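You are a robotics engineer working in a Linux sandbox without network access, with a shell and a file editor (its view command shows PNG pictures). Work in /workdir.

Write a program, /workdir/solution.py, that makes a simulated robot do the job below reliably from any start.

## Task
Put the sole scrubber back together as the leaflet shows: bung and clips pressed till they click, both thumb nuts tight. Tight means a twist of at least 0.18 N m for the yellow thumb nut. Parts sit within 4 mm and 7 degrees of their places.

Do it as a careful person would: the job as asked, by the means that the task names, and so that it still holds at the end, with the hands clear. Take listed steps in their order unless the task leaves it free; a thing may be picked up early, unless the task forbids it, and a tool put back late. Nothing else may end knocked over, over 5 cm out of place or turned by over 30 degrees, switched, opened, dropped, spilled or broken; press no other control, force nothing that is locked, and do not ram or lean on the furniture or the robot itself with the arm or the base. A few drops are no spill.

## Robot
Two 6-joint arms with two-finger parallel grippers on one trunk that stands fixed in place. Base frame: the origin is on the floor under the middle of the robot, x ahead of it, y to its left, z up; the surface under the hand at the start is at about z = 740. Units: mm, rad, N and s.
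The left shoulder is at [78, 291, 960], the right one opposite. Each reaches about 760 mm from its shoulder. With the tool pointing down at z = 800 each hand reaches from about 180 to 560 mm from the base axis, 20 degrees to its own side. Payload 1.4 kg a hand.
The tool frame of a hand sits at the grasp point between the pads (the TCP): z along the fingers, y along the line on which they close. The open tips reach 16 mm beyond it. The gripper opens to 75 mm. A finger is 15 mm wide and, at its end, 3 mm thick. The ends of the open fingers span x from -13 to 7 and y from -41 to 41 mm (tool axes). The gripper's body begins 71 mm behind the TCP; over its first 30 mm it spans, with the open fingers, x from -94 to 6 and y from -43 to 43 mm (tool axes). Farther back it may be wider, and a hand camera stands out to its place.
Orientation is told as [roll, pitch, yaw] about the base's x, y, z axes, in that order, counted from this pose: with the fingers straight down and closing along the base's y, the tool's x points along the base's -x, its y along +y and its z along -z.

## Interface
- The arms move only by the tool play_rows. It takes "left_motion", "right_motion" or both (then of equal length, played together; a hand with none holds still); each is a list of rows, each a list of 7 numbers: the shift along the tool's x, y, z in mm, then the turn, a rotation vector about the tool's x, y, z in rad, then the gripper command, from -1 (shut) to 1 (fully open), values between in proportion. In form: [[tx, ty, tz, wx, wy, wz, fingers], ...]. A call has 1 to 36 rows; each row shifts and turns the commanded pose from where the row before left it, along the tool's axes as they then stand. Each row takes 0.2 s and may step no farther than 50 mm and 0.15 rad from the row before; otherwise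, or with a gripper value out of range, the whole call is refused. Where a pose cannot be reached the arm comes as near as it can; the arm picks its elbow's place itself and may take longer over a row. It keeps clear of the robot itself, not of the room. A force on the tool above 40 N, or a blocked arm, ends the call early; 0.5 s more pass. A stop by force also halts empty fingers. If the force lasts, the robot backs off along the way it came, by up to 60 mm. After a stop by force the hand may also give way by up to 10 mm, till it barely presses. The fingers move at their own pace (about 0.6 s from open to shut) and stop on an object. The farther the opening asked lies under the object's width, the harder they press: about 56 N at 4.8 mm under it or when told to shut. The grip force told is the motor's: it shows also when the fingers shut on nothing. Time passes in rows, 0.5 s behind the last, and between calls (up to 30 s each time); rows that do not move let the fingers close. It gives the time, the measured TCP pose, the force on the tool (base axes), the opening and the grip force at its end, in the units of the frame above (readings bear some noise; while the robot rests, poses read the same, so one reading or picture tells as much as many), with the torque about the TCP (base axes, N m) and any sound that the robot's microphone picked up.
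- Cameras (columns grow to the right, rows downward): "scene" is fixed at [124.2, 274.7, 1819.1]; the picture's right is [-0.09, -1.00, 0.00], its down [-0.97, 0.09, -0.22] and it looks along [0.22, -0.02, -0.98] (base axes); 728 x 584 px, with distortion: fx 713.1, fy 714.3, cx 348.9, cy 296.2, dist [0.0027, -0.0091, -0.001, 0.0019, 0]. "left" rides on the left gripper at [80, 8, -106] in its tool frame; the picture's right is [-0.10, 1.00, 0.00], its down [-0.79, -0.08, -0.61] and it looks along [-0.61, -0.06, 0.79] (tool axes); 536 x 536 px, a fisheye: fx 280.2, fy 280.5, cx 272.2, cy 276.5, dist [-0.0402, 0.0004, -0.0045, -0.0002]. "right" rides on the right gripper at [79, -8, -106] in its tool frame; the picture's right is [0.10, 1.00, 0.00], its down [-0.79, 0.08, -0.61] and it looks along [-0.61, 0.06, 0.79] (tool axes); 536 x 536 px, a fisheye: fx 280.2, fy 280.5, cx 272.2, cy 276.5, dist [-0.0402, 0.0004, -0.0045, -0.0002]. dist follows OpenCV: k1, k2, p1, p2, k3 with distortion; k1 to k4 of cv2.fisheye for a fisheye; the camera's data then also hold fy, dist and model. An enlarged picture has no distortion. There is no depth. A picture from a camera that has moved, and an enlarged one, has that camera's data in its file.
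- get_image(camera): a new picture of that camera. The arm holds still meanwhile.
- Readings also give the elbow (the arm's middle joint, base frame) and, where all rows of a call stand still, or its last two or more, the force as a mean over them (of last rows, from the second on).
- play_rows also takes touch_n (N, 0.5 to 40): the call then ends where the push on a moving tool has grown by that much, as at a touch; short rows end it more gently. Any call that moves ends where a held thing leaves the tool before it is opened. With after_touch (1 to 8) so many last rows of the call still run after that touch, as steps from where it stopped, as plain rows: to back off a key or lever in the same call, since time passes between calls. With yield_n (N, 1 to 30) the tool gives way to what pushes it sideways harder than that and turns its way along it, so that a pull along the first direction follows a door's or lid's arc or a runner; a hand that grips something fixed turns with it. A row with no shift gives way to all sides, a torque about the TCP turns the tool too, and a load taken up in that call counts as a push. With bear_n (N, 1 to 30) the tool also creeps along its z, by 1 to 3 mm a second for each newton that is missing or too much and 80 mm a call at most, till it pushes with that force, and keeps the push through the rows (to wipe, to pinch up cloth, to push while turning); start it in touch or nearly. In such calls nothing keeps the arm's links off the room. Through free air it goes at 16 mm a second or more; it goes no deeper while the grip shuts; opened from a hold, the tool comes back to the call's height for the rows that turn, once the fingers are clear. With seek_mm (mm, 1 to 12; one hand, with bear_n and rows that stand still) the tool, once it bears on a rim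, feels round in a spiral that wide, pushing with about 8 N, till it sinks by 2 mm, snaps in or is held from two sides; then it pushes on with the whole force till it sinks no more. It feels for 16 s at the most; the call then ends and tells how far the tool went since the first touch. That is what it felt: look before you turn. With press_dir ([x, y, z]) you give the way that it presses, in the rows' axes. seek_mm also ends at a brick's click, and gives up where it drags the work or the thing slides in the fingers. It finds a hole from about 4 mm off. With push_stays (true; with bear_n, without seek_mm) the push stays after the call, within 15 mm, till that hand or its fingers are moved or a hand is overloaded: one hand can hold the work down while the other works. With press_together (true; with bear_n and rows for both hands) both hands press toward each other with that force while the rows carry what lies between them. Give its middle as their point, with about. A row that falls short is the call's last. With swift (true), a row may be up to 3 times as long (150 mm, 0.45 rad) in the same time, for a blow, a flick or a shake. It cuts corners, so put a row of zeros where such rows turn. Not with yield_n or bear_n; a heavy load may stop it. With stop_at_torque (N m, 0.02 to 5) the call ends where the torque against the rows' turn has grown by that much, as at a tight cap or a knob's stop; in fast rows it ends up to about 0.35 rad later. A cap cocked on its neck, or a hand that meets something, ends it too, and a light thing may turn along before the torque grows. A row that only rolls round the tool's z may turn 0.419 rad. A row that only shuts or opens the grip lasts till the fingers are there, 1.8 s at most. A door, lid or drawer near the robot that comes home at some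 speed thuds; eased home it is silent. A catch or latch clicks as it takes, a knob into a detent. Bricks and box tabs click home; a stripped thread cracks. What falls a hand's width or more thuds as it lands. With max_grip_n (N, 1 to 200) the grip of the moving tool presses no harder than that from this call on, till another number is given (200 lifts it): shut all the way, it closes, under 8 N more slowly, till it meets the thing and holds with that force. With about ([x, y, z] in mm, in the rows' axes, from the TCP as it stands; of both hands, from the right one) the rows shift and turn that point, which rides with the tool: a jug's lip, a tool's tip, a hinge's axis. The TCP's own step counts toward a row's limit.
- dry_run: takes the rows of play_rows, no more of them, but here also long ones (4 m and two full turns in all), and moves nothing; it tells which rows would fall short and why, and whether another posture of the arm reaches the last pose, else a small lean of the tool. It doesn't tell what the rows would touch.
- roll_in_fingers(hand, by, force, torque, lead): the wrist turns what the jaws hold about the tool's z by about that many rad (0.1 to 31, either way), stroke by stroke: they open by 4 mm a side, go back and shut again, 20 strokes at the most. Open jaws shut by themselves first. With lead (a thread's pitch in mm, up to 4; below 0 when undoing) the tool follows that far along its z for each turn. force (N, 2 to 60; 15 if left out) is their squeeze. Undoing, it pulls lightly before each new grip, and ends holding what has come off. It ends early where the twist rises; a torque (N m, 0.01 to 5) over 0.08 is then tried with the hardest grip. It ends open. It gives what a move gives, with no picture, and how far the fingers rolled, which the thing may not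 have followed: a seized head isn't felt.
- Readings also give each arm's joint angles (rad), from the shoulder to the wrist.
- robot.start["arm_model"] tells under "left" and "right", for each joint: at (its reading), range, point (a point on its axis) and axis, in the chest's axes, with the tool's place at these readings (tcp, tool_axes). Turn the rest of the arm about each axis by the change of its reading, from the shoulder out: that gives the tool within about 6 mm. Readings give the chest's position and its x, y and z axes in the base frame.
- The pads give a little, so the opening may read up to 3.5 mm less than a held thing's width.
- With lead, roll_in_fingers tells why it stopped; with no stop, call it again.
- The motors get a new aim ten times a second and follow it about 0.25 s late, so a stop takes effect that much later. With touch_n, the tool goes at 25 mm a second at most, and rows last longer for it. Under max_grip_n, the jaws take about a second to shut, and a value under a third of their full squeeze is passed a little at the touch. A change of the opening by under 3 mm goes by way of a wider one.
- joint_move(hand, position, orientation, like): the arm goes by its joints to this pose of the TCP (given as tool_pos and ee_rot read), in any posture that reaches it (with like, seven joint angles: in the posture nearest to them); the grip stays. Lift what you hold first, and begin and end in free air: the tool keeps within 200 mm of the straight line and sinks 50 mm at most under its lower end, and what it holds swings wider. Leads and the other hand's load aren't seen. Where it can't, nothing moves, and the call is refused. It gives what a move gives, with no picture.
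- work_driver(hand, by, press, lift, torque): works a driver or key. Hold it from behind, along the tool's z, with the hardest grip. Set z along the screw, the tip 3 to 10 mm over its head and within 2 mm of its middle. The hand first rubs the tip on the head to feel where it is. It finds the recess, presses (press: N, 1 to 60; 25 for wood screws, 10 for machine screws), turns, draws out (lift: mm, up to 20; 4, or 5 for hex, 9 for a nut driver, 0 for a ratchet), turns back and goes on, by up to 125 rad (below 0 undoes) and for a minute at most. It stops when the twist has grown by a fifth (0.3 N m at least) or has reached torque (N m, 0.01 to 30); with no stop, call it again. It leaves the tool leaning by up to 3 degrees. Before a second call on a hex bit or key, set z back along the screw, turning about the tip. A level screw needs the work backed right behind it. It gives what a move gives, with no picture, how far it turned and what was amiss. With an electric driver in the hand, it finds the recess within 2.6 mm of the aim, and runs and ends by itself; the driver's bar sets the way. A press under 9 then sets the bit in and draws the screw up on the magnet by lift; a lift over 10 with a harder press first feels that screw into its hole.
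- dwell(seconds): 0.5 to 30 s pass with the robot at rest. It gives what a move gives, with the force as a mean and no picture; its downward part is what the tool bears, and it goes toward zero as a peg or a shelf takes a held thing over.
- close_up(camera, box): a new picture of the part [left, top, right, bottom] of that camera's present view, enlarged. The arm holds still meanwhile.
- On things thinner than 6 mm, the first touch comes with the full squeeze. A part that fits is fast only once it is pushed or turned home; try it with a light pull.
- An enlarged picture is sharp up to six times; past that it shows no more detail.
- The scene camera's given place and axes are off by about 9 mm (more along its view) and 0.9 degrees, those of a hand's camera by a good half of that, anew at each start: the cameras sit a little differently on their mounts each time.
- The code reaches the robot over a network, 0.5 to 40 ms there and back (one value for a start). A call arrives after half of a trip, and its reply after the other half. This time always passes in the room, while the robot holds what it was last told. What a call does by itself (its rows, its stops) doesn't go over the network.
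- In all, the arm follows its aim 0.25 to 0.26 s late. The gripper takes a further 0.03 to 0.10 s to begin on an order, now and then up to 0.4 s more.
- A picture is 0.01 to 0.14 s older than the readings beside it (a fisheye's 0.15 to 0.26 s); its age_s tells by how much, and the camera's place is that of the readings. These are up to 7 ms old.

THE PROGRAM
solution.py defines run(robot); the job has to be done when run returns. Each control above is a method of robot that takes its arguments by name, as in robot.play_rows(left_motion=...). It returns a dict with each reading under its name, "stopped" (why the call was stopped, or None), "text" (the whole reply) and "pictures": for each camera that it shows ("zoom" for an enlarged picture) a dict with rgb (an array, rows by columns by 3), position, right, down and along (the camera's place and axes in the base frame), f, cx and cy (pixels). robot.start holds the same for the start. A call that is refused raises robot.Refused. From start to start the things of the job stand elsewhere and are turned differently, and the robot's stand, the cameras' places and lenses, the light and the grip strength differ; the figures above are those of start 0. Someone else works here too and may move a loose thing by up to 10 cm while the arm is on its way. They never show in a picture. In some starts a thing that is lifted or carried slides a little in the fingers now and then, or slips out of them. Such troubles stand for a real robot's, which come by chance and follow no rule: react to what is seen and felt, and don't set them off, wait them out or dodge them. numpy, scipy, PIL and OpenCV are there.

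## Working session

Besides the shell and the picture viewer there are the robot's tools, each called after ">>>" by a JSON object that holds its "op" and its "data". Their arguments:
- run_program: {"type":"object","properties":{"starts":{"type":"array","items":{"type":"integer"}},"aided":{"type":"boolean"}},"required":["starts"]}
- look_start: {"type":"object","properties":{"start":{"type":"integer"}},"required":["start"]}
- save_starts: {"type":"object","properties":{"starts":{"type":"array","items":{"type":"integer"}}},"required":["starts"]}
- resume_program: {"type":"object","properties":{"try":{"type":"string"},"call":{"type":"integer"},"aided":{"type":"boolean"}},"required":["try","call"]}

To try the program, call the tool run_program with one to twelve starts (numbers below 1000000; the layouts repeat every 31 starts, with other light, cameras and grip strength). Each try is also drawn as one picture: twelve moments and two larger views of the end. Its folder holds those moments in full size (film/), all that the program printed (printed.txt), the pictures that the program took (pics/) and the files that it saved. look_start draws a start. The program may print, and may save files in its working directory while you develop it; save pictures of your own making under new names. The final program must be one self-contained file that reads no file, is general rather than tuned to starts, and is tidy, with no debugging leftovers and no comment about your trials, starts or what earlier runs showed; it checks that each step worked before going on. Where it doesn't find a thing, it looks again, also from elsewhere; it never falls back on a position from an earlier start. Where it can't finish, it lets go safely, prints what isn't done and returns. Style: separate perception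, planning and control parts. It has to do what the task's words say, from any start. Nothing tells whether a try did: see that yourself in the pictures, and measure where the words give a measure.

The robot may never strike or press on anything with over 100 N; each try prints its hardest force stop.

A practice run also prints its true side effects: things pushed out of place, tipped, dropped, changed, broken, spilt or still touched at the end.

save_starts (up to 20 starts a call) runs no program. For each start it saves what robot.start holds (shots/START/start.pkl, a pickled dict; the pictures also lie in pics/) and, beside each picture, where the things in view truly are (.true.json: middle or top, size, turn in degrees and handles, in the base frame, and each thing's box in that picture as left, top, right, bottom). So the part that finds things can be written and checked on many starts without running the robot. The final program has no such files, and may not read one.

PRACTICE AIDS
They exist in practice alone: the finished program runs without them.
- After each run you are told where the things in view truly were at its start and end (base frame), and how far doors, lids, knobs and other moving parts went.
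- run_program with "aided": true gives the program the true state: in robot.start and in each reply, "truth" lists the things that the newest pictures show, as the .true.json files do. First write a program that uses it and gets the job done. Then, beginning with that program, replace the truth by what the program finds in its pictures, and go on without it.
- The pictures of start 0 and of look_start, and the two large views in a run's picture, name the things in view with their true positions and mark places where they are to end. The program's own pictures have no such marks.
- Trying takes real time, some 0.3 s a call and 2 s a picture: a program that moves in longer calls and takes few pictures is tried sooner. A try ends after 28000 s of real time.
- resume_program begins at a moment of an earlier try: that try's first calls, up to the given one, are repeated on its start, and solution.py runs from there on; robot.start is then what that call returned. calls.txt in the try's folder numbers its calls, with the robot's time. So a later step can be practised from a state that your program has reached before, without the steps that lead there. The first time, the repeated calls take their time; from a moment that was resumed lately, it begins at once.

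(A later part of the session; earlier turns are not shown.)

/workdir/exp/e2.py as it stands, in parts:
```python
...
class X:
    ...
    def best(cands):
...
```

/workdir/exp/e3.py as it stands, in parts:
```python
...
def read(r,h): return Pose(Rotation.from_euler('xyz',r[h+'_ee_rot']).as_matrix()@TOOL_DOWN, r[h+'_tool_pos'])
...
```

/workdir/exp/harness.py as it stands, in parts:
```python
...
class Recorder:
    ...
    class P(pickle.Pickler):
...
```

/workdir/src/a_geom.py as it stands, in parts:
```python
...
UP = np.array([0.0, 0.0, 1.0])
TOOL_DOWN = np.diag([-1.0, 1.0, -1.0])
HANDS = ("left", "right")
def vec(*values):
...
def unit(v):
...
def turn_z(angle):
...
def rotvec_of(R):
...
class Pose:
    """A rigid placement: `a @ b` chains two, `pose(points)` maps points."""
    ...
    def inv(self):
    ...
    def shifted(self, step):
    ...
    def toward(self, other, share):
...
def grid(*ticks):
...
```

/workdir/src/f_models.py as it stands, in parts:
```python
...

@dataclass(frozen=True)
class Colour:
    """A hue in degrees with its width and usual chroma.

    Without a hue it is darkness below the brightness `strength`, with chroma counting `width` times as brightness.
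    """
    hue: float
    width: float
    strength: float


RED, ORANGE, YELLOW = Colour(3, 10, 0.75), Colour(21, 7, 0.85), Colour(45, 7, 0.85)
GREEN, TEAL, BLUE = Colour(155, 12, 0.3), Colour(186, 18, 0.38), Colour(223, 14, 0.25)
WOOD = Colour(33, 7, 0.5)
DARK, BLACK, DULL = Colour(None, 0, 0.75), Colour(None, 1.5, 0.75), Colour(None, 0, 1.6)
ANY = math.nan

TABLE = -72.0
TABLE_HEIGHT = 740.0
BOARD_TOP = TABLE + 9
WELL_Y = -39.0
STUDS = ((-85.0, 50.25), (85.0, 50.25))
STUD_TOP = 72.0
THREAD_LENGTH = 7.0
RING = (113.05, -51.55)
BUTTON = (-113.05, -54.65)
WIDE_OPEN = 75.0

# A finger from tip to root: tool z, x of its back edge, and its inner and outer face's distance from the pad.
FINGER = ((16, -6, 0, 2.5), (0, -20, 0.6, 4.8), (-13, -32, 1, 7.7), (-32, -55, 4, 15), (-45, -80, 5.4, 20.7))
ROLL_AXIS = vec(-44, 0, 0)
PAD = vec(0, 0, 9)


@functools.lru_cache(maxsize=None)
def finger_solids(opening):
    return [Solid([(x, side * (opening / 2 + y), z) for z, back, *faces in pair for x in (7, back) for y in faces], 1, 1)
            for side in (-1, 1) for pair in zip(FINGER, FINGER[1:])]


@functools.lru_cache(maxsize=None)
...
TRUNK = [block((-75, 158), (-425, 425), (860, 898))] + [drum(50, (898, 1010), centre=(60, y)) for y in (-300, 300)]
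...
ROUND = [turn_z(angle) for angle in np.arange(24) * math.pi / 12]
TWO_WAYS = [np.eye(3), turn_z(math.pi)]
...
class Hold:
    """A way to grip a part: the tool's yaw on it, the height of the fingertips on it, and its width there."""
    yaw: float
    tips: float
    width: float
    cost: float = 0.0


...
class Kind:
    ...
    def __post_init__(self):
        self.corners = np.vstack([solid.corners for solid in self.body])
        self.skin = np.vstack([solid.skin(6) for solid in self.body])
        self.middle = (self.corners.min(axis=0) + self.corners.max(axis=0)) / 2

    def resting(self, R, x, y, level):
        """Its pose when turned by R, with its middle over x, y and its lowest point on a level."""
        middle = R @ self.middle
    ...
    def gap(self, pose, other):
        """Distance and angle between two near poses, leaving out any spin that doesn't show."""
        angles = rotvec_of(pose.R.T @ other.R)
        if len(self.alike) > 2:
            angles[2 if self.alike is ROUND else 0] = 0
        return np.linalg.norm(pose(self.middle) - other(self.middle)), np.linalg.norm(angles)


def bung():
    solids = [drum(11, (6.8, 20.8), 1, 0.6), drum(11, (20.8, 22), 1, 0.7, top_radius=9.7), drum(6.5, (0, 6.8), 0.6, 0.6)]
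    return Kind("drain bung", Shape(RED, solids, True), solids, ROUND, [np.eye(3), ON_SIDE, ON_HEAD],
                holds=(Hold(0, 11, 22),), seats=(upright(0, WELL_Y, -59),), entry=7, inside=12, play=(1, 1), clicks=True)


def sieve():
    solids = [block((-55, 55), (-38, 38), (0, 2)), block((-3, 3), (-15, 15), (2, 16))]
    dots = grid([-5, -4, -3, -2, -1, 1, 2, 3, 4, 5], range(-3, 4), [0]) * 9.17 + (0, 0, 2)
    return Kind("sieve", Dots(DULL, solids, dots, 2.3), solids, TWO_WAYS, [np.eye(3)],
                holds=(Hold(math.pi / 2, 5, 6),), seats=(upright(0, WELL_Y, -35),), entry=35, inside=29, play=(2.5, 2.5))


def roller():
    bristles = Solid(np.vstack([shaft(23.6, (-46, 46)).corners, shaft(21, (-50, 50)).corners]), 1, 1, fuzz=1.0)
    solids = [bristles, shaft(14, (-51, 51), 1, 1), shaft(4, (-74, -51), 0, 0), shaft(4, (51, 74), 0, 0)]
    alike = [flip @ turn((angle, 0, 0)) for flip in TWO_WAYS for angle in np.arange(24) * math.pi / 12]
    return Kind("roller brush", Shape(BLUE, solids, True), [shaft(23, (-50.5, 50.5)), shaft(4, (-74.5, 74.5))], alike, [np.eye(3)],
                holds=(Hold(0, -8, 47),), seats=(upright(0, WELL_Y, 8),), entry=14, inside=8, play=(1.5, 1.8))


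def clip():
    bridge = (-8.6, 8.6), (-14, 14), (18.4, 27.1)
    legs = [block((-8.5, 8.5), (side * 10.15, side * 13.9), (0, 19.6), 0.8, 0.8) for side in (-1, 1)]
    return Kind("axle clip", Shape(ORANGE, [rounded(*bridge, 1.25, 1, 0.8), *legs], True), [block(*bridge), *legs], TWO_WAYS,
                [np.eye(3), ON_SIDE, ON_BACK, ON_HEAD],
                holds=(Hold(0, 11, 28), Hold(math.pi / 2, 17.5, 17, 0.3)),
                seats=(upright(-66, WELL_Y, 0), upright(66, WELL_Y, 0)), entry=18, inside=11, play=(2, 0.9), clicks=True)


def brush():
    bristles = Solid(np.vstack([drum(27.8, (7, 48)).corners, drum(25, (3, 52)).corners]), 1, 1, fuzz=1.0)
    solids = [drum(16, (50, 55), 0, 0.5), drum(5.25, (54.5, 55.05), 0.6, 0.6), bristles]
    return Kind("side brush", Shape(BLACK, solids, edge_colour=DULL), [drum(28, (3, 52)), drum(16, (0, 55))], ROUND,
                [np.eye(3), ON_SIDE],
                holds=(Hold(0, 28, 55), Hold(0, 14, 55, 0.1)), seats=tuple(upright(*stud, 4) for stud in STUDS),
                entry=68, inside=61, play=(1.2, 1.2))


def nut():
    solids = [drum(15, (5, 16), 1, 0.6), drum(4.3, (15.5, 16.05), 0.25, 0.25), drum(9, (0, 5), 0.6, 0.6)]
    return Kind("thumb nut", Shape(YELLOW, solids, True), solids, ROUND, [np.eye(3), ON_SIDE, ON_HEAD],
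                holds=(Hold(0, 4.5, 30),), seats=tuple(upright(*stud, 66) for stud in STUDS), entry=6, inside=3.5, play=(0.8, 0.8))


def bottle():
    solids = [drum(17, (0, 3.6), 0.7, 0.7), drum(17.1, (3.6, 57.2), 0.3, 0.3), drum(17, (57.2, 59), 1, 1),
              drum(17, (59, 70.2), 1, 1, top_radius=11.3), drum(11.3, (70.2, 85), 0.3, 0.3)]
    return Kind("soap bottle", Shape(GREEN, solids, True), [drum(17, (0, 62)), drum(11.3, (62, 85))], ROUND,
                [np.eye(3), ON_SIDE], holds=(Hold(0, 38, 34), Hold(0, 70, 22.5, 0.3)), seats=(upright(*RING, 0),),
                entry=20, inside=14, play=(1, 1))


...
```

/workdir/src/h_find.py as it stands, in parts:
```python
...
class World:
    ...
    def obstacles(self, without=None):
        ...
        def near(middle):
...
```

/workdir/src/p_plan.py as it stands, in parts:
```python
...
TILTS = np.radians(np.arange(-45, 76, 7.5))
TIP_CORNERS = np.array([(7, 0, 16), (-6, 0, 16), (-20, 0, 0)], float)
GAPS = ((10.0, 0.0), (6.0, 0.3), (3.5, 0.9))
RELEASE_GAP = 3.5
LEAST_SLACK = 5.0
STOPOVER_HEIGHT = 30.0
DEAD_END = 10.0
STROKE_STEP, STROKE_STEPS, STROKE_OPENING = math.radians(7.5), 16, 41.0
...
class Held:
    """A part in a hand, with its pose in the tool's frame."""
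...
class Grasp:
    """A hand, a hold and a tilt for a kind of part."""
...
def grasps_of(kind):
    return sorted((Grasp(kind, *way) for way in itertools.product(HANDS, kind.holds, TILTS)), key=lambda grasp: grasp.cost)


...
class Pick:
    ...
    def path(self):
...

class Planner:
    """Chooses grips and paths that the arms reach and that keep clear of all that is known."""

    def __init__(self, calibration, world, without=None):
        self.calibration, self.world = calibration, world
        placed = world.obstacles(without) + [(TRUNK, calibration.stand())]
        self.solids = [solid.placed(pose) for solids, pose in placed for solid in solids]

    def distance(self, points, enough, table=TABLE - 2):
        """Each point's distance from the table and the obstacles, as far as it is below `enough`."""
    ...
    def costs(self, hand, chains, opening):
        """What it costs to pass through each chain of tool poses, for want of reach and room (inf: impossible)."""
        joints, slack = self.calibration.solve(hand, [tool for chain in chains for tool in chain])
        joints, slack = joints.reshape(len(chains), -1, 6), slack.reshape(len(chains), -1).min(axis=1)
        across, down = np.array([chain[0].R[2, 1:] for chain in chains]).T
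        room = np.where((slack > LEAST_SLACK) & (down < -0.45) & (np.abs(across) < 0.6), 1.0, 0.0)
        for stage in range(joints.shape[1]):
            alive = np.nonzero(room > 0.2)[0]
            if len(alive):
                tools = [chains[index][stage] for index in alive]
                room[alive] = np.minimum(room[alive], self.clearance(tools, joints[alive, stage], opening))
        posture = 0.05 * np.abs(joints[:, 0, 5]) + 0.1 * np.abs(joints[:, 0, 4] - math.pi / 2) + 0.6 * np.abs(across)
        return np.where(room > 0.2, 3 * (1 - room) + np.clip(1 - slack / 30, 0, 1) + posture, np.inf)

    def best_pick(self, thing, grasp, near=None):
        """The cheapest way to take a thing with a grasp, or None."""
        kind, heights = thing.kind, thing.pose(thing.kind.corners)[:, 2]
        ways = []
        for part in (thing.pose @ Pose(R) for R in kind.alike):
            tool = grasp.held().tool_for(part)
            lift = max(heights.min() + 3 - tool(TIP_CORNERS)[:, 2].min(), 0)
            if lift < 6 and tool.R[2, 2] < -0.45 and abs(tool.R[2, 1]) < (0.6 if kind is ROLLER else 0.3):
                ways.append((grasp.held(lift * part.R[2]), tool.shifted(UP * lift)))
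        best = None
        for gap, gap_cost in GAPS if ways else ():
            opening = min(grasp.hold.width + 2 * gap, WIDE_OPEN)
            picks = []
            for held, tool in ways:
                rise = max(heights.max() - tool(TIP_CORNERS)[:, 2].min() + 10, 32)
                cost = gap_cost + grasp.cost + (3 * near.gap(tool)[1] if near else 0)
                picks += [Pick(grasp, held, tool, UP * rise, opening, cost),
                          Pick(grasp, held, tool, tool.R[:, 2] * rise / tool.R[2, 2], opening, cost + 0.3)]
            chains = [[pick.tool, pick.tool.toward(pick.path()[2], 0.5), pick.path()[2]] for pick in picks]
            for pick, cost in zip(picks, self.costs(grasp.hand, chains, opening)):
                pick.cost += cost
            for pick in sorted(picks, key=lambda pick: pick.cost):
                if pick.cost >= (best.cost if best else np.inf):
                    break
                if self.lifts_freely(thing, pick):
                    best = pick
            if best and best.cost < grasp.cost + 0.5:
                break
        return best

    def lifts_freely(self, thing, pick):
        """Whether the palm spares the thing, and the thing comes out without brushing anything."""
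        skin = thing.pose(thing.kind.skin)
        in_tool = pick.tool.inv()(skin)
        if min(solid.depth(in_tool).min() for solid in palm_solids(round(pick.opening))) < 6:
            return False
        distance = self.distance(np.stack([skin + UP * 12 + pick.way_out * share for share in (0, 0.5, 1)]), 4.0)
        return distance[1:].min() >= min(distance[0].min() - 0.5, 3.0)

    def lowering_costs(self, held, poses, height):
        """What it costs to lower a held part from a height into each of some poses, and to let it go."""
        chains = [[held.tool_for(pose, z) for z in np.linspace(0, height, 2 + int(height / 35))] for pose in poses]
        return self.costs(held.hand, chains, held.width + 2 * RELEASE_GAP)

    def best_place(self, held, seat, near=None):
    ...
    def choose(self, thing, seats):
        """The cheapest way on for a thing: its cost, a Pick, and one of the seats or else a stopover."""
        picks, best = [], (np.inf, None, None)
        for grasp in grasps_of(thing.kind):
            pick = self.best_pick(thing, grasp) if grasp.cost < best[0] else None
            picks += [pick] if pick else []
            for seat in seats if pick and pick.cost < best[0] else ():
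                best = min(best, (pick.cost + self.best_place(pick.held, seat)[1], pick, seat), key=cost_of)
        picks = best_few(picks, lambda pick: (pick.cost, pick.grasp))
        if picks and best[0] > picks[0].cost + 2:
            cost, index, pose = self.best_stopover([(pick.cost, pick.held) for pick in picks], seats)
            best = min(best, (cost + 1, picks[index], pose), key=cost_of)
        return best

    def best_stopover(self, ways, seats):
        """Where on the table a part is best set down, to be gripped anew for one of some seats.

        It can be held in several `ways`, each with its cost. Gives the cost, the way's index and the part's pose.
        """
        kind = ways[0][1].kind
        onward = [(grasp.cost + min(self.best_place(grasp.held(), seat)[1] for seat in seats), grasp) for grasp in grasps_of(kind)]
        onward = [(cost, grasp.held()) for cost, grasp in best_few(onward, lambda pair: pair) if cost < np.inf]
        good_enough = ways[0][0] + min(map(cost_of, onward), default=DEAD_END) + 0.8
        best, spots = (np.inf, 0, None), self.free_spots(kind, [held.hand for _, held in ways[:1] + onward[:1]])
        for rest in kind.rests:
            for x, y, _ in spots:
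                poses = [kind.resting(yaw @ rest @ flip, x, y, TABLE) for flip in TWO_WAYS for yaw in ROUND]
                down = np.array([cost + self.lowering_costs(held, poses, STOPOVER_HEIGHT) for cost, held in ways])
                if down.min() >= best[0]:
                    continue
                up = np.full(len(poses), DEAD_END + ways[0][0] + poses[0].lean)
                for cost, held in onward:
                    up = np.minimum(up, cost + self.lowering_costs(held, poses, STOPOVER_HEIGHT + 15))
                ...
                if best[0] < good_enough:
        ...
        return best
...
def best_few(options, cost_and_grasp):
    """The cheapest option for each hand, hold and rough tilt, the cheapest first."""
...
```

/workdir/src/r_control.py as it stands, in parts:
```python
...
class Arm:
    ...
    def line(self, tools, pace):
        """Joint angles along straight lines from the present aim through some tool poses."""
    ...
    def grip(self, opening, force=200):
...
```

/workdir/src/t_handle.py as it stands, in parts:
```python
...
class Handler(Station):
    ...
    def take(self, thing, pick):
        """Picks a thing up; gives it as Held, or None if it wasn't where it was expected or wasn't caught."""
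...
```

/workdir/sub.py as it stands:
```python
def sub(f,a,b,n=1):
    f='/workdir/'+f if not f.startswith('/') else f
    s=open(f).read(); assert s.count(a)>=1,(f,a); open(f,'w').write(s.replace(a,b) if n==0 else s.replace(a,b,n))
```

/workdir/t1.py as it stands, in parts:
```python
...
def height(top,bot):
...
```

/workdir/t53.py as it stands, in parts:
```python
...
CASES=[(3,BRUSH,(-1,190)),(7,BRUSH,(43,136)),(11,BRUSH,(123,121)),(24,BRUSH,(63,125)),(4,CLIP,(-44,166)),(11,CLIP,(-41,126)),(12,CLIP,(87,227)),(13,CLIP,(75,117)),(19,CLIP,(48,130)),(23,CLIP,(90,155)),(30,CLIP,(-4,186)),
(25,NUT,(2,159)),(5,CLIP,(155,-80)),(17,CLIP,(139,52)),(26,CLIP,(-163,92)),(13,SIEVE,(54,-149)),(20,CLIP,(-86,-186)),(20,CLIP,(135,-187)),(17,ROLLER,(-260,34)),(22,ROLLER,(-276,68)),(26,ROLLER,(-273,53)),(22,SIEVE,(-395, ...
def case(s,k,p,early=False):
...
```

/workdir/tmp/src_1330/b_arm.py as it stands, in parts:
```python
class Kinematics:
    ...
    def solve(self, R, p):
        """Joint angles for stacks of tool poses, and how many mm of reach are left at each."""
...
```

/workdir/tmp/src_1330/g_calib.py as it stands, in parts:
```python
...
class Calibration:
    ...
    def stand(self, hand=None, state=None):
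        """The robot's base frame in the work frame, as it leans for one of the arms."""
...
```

```bash
cd /workdir && cp -r src tmp/src_1530 && python3 - <<'EOF'
from sub import sub
sub('src/f_models.py','''    """A way to grip a part: the tool's yaw on it, the height of the fingertips on it, and its width there."""
    yaw: float
    tips: float
    width: float
    cost: float = 0.0
''','''    """A way to grip a part: the tool's yaw on it, its width there, and the face that the pads can take.

    The face is a span across and a span of height. The fingertips go down to `tips`; without that, the hold is only
    good for fetching the part.
    """
    yaw: float
    width: float
    across: tuple
    height: tuple
    tips: float = None
    cost: float = 0.0
''')
sub('src/f_models.py','holds=(Hold(0, 11, 22),)','holds=(Hold(0, 22, (0, 0), (8, 21), 11),)')
sub('src/f_models.py','holds=(Hold(math.pi / 2, 5, 6),)','holds=(Hold(math.pi / 2, 6, (-11, 11), (3, 15), 5),)')
sub('src/f_models.py','holds=(Hold(0, -8, 47),)','holds=(Hold(0, 47, (-40, 40), (0, 0), -8), Hold(0, 8, (54, 70), (0, 0), cost=0.5))')
sub('src/f_models.py','holds=(Hold(0, 11, 28), Hold(math.pi / 2, 17.5, 17, 0.3))','holds=(Hold(0, 28, (-4, 4), (3, 25), 11), Hold(math.pi / 2, 17, (-7, 7), (19, 26), 17.5, 0.3))')
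sub('src/f_models.py','holds=(Hold(0, 28, 55), Hold(0, 14, 55, 0.1))','holds=(Hold(0, 55, (0, 0), (12, 45), 28), Hold(0, 55, (0, 0), (12, 45), 14, 0.1))')
sub('src/f_models.py','holds=(Hold(0, 4.5, 30),)','holds=(Hold(0, 30, (0, 0), (6, 15), 4.5),)')
sub('src/f_models.py','holds=(Hold(0, 38, 34), Hold(0, 70, 22.5, 0.3))','holds=(Hold(0, 34, (0, 0), (15, 56), 38), Hold(0, 22.5, (0, 0), (71, 84), 70, 0.3))')
sub('src/f_models.py','''        self.middle = (self.corners.min(axis=0) + self.corners.max(axis=0)) / 2

    def resting''','''        self.middle = (self.corners.min(axis=0) + self.corners.max(axis=0)) / 2
        self.telling = vec(1, 1, 0) if self.alike is ROUND else vec(0, 1, 1) if len(self.alike) > 2 else np.ones(3)

    def resting''')
sub('src/f_models.py','''        angles = rotvec_of(pose.R.T @ other.R)
        if len(self.alike) > 2:
            angles[2 if self.alike is ROUND else 0] = 0
''','''        angles = rotvec_of(pose.R.T @ other.R) * self.telling
''')
s=open('src/p_plan.py').read()
s=s.replace('''    return sorted((Grasp(kind, *way) for way in itertools.product(HANDS, kind.holds, TILTS)), key=lambda grasp: grasp.cost)
''','''    ways = itertools.product(HANDS, [hold for hold in kind.holds if hold.tips is not None], TILTS)
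    return sorted((Grasp(kind, *way) for way in ways), key=lambda grasp: grasp.cost)
''')
i=s.index('@dataclass\nclass Pick'); j=s.index('class Planner')
s=s[:i]+'''@dataclass
class Pick:
    """How to take a thing: the tool's pose on it, the shifts that it comes by and goes by, and the fingers' opening.

    A pick that is `askew` has a hold instead of a grasp; the closing fingers turn the thing into line.
    """
    grasp: object
    held: Held
    tool: Pose
    way_in: list
    way_out: list
    opening: float
    cost: float

    @property
    def askew(self):
        return isinstance(self.grasp, Hold)

    def along(self, way):
        return [self.tool.shifted(shift) for shift in way]


def bite(points):
    """How deep points in the tool's frame lie within the outline of the pads."""
    x, z = points[..., 0], points[..., 2]
    return np.min([16 - z, z + 19, 7 - x, 0.745 * (x + 6) - 0.667 * (z - 16)], axis=0)


def skewed_grips(kind, hold, settings):
    """Tool poses in a part's frame, as stacks of turns and places, and what each costs for being skew or shallow.

    A setting tells which of the part's alike turns is meant, the swivel, incline and tilt of the tool, and the place
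    of its pad's middle: across the hold's face, along the closing line, and in height.
    """
    frames = np.array(kind.alike)[settings[:, 0].astype(int)] @ turn_z(hold.yaw)
    turns = Rotation.from_euler("ZXY", settings[:, 1:4]).as_matrix() @ TOOL_DOWN
    places = settings[:, 4:] - turns @ PAD
    face = grid(np.linspace(*hold.across, 9), [-hold.width / 2, hold.width / 2], np.linspace(*hold.height, 9))
    depth = bite((face - places[:, None]) @ turns).reshape(-1, 9, 2, 9).max(axis=(1, 3)).min(axis=1)
    skew = np.linalg.norm(settings[:, 1:3] * kind.telling[[2, 0]] * (1, 1.6), axis=1)
    cost = hold.cost + 2.5 * skew ** 2 + np.clip(1.6 - depth / 4.5, 0, 1) + 0.1 * np.abs(settings[:, 5])
    return frames @ turns, np.einsum("nij,nj->ni", frames, places), np.where(depth > 3, cost, np.inf)


'''+s[j:]
s=s.replace('''        across, down = np.array([chain[0].R[2, 1:] for chain in chains]).T
        room = np.where((slack > LEAST_SLACK) & (down < -0.45) & (np.abs(across) < 0.6), 1.0, 0.0)
''','''        across, down = np.array([chain[0].R[2, 1:] for chain in chains]).T
        room = np.where((slack > LEAST_SLACK) & (down < -0.3), 1.0, 0.0)
''')
s=s.replace('''                picks += [Pick(grasp, held, tool, UP * rise, opening, cost),
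                          Pick(grasp, held, tool, tool.R[:, 2] * rise / tool.R[2, 2], opening, cost + 0.3)]
            chains = [[pick.tool, pick.tool.toward(pick.path()[2], 0.5), pick.path()[2]] for pick in picks]
''','''                for slant, extra in ((UP, 0), (tool.R[:, 2] / tool.R[2, 2], 0.3)):
                    way = [UP * 12, UP * 12 + slant * rise]
                    picks.append(Pick(grasp, held, tool, way, way, opening, cost + extra))
            chains = [pick.along([0, pick.way_in[1] / 2, pick.way_in[1]]) for pick in picks]
''')
s=s.replace('''        distance = self.distance(np.stack([skin + UP * 12 + pick.way_out * share for share in (0, 0.5, 1)]), 4.0)
        return distance[1:].min() >= min(distance[0].min() - 0.5, 3.0)
''','''        distance = self.distance(np.stack([skin + shift for shift in np.linspace(*pick.way_out, 3)]), 4.0)
        return distance[1:].min() >= min(distance[0].min() - 0.5, 3.0)

    def pick_askew(self, thing, hand, hold, near=None):
        """The cheapest way to get any grip on a thing by a hold, found by sampling; or None."""
        kind, random = thing.kind, np.random.default_rng(0)
        around = Planner(self.calibration, self.world, thing, [thing])
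        low = (0, -0.6, -0.5, -math.pi, hold.across[0] - 4, 0, hold.height[0] - 4)
        high = (len(kind.alike), 0.6, 0.5, math.pi, hold.across[1] + 4, 0, hold.height[1] + 4)
        settings = random.uniform(low, high, (40000, 7))
        R, p, costs = skewed_grips(kind, hold, settings)
        R, p = thing.pose.R @ R, thing.pose(p)
        fitting = np.isfinite(costs) & (R[:, 2, 2] < -0.3) & (np.abs(R[:, 2, 1]) < (0.95 if kind is ROLLER else 0.5))
        if near:
            fitting &= np.einsum("nij,ij->n", R, near.R) > 1 + 2 * math.cos(0.45)
        if fitting.any():
            fitting[fitting] = self.calibration.solve(hand, list(map(Pose, R[fitting], p[fitting])))[1] > 0
        settings, ranked = settings[fitting][:2500], []
        for scatter in (1, 0.6, 0.3, 0) if len(settings) else ():
            ranked = sorted(ranked + around.rate_askew(thing, hand, hold, settings), key=lambda pair: pair[0].cost)
            if not ranked:
                break
            settings = np.repeat([setting for _, setting in ranked[:12]], 40, axis=0)
            settings += scatter * random.normal(0, (0, 0.07, 0.07, 0.07, 2, 1, 2), settings.shape)
        return next((pick for pick in (self.with_way_out(thing, pick) for pick, _ in ranked[:40]) if pick), None)

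    def rate_askew(self, thing, hand, hold, settings):
        """The picks that some settings give, each with its setting, as far as the open fingers get there."""
        R, p, costs = skewed_grips(thing.kind, hold, settings)
        top, rated = thing.pose(thing.kind.corners)[:, 2].max(), []
        tools = [thing.pose @ Pose(*pose) for pose in zip(R, p)]
        for gap, gap_cost in GAPS:
            opening = min(hold.width + 2 * gap, WIDE_OPEN)
            on = costs + gap_cost + self.costs(hand, [[tool] for tool in tools], opening)
            picks = []
            for index in np.argsort(on)[:min(np.isfinite(on).sum(), 60)]:
                tool, setting = tools[index], settings[index]
                R, p, _ = skewed_grips(thing.kind, hold, setting[None] * (1, 0, 0, 1, 1, 0, 1))
                held = Held(thing.kind, hand, hold.width, Pose(R[0], p[0]).inv())
                for slant in (-tool.R[:, 2], unit(UP - tool.R[:, 1] * tool.R[2, 1])):
                    length = np.clip((top + 10 - tool(TIP_CORNERS)[:, 2].min()) / slant[2], 40, 60)
                    picks.append((Pick(hold, held, tool, [slant * 12, slant * length], [], opening, costs[index] + gap_cost), setting))
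            chains = [pick.along([0, *pick.way_in, sum(pick.way_in) / 2]) for pick, _ in picks]
            for (pick, setting), cost in zip(picks, self.costs(hand, chains, opening) if picks else ()):
                pick.cost += cost
                rated += [(pick, setting)] if cost < np.inf else []
        return rated

    def with_way_out(self, thing, pick):
        """A pick with the straightest way up that frees the thing, or None."""
        inward = unit((self.calibration.stand()(self.calibration.arms[pick.held.hand].foot) - pick.tool.p) * (1, 1, 0))
        for slant in (UP, UP + 0.15 * inward, UP + 0.4 * inward, pick.way_in[0] / pick.way_in[0][2]):
            pick.way_out = [slant * 12, slant * 45]
            chain = pick.along(np.linspace(*pick.way_out, 3))
            if self.costs(pick.held.hand, [chain], pick.held.width)[0] < np.inf and self.lifts_freely(thing, pick):
                return pick
        return None
''')
s=s.replace('''    def __init__(self, calibration, world, without=None):
        self.calibration, self.world = calibration, world
        placed = world.obstacles(without) + [(TRUNK, calibration.stand())]
''','''    def __init__(self, calibration, world, without=None, besides=()):
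        self.calibration, self.world = calibration, world
        placed = [*world.obstacles(without), (TRUNK, calibration.stand()), *((thing.kind.body, thing.pose) for thing in besides)]
''')
s=s.replace('''        return self.costs(held.hand, chains, held.width + 2 * RELEASE_GAP)
''','''        level = [abs(chain[0].R[2, 1]) < 0.6 for chain in chains]
        return np.where(level, self.costs(held.hand, chains, held.width + 2 * RELEASE_GAP), np.inf)
''')
s=s.replace('''        picks = best_few(picks, lambda pick: (pick.cost, pick.grasp))
        if picks and best[0] > picks[0].cost + 2:
''','''        picks = best_few(picks, lambda pick: (pick.cost, pick.grasp))
        if not picks or picks[0].cost > AWKWARD:
            holds = {hold.width: hold for hold in thing.kind.holds[::-1]}.values()
            picks += filter(None, (self.pick_askew(thing, hand, hold) for hand in HANDS for hold in holds))
            picks.sort(key=lambda pick: pick.cost)
        if picks and best[0] > picks[0].cost + 2:
''')
s=s.replace('DEAD_END = 10.0','AWKWARD, DEAD_END = 2.5, 10.0')
s=s.replace('''for flip in TWO_WAYS for yaw in ROUND]''','''for flip in TWO_WAYS for yaw in ROUND]''')
open('src/p_plan.py','w').write(s)
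EOF
cat > t55.py <<'EOF'
from t53 import *
def describe(pick,thing):
    t=pick.tool; d=thing.kind.gap(thing.pose@max((Pose(A) for A in thing.kind.alike),key=lambda A:np.trace((thing.pose@A).R.T@(t@pick.held.grip).R)),t@pick.held.grip)
    return f'{pick.held.hand[0]} w{pick.held.width} c{pick.cost:.1f} skew{math.degrees(d[1]):.0f} lean{math.degrees(math.acos(-t.R[2,2])):.0f} acr{math.degrees(math.asin(t.R[2,1])):.0f} op{pick.opening:.0f} pad{pick.held.grip.inv()(PAD).round()}'
if __name__=='__main__':
  for s,k,p in CASES[int(sys.argv[1])::2]:
    cal,w,thing=case(s,k,p); P=Planner(cal,w,thing); t0=time.time()
    picks=[P.pick_askew(thing,h,hold) for h in HANDS for hold in {hold.width: hold for hold in k.holds[::-1]}.values()]
    print(s,k.name,p,[describe(q,thing) for q in sorted(filter(None,picks),key=lambda q:q.cost)[:2]],round(time.time()-t0),flush=True)
EOF
time (python3 t55.py 0 > tmp/a.txt 2>&1 & python3 t55.py 1 > tmp/b.txt 2>&1; wait); sort -n tmp/a.txt tmp/b.txt
```

```text
3 side brush (-1, 190) ['r w55 c1.1 skew7 lean53 acr-7 op75 pad[-2.  1. 29.]'] 6
4 axle clip (-44, 166) ['l w28 c0.7 skew11 lean23 acr11 op48 pad[ 4.  0. 21.]', 'l w17 c1.4 skew25 lean24 acr1 op37 pad[-0. -4. 25.]'] 20
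5 axle clip (155, -80) ['r w17 c0.4 skew8 lean48 acr-1 op37 pad[-0. -7. 24.]', 'l w28 c0.4 skew21 lean12 acr1 op48 pad[-2.  0. 21.]'] 34
7 side brush (43, 136) [] 3
11 axle clip (-41, 126) [] 17
11 side brush (123, 121) ['r w55 c0.3 skew9 lean27 acr9 op75 pad[ 0.  2. 35.]'] 6
12 axle clip (87, 227) ['l w17 c0.6 skew15 lean50 acr-0 op37 pad[-0. -3. 20.]', 'l w28 c1.2 skew23 lean22 acr-20 op48 pad[ 0. -0. 18.]'] 23
13 axle clip (75, 117) ['l w28 c0.0 skew2 lean13 acr-0 op48 pad[-3.  0. 23.]'] 11
13 sieve (54, -149) ['r w6 c1.4 skew31 lean48 acr5 op26 pad[ 0.  9. 16.]', 'l w6 c1.6 skew31 lean48 acr8 op26 pad[ 0. 10. 18.]'] 14
17 axle clip (139, 52) [] 19
17 roller brush (-260, 34) ['l w47 c1.0 skew2 lean59 acr59 op59 pad[ 8.  1. -1.]', 'l w8 c2.5 skew1 lean64 acr-62 op28 pad[-72.  -1.   0.]'] 8
19 axle clip (48, 130) ['r w17 c1.5 skew26 lean21 acr1 op37 pad[ 0.  2. 25.]'] 15
20 axle clip (-86, -186) ['l w17 c1.4 skew20 lean32 acr19 op37 pad[-0. -7. 17.]', 'r w17 c1.7 skew24 lean51 acr22 op37 pad[-0. -0. 17.]'] 16
20 axle clip (135, -187) ['l w17 c1.1 skew18 lean27 acr-17 op37 pad[-0. -3. 17.]', 'r w17 c1.6 skew22 lean52 acr22 op37 pad[-0. -6. 21.]'] 25
22 roller brush (-276, 68) ['l w8 c3.3 skew0 lean60 acr-57 op20 pad[-71.  -2.   0.]'] 9
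22 sieve (-395, -134) ['l w6 c0.7 skew25 lean49 acr-1 op26 pad[ -0. -10.  15.]'] 7
23 axle clip (90, 155) ['r w28 c0.8 skew8 lean52 acr-4 op40 pad[-0.  0. 22.]', 'r w17 c1.0 skew15 lean25 acr4 op37 pad[-0. -6. 24.]'] 17
24 side brush (63, 125) ['r w55 c3.1 skew19 lean35 acr19 op75 pad[-1.  2. 35.]'] 8
25 thumb nut (2, 159) [] 2
26 axle clip (-163, 92) ['r w17 c3.3 skew27 lean29 acr-23 op37 pad[ 0.  3. 21.]'] 10
26 roller brush (-273, 53) ['r w8 c1.3 skew0 lean32 acr-28 op28 pad[73. -0.  1.]'] 8
26 sieve (-294, -146) ['l w6 c0.1 skew2 lean43 acr-0 op26 pad[ 0.  0. 15.]', 'r w6 c0.6 skew20 lean28 acr8 op26 pad[ 0.  1. 15.]'] 12
30 axle clip (-4, 186) ['r w28 c1.2 skew22 lean24 acr21 op48 pad[-3.  0. 18.]', 'r w17 c1.3 skew32 lean45 acr1 op37 pad[-0. -2. 24.]'] 20
real	3m1.209s
user	4m51.904s
sys	0m37.094s
```

```bash
cd /workdir && wc -l src/*.py
```

```text
   177 src/a_geom.py
    63 src/b_arm.py
    96 src/c_solids.py
   359 src/e_track.py
   219 src/f_models.py
   133 src/g_calib.py
   276 src/h_find.py
   434 src/p_plan.py
   205 src/r_control.py
   146 src/s_survey.py
   185 src/t_handle.py
   125 src/z_main.py
  2418 total
```

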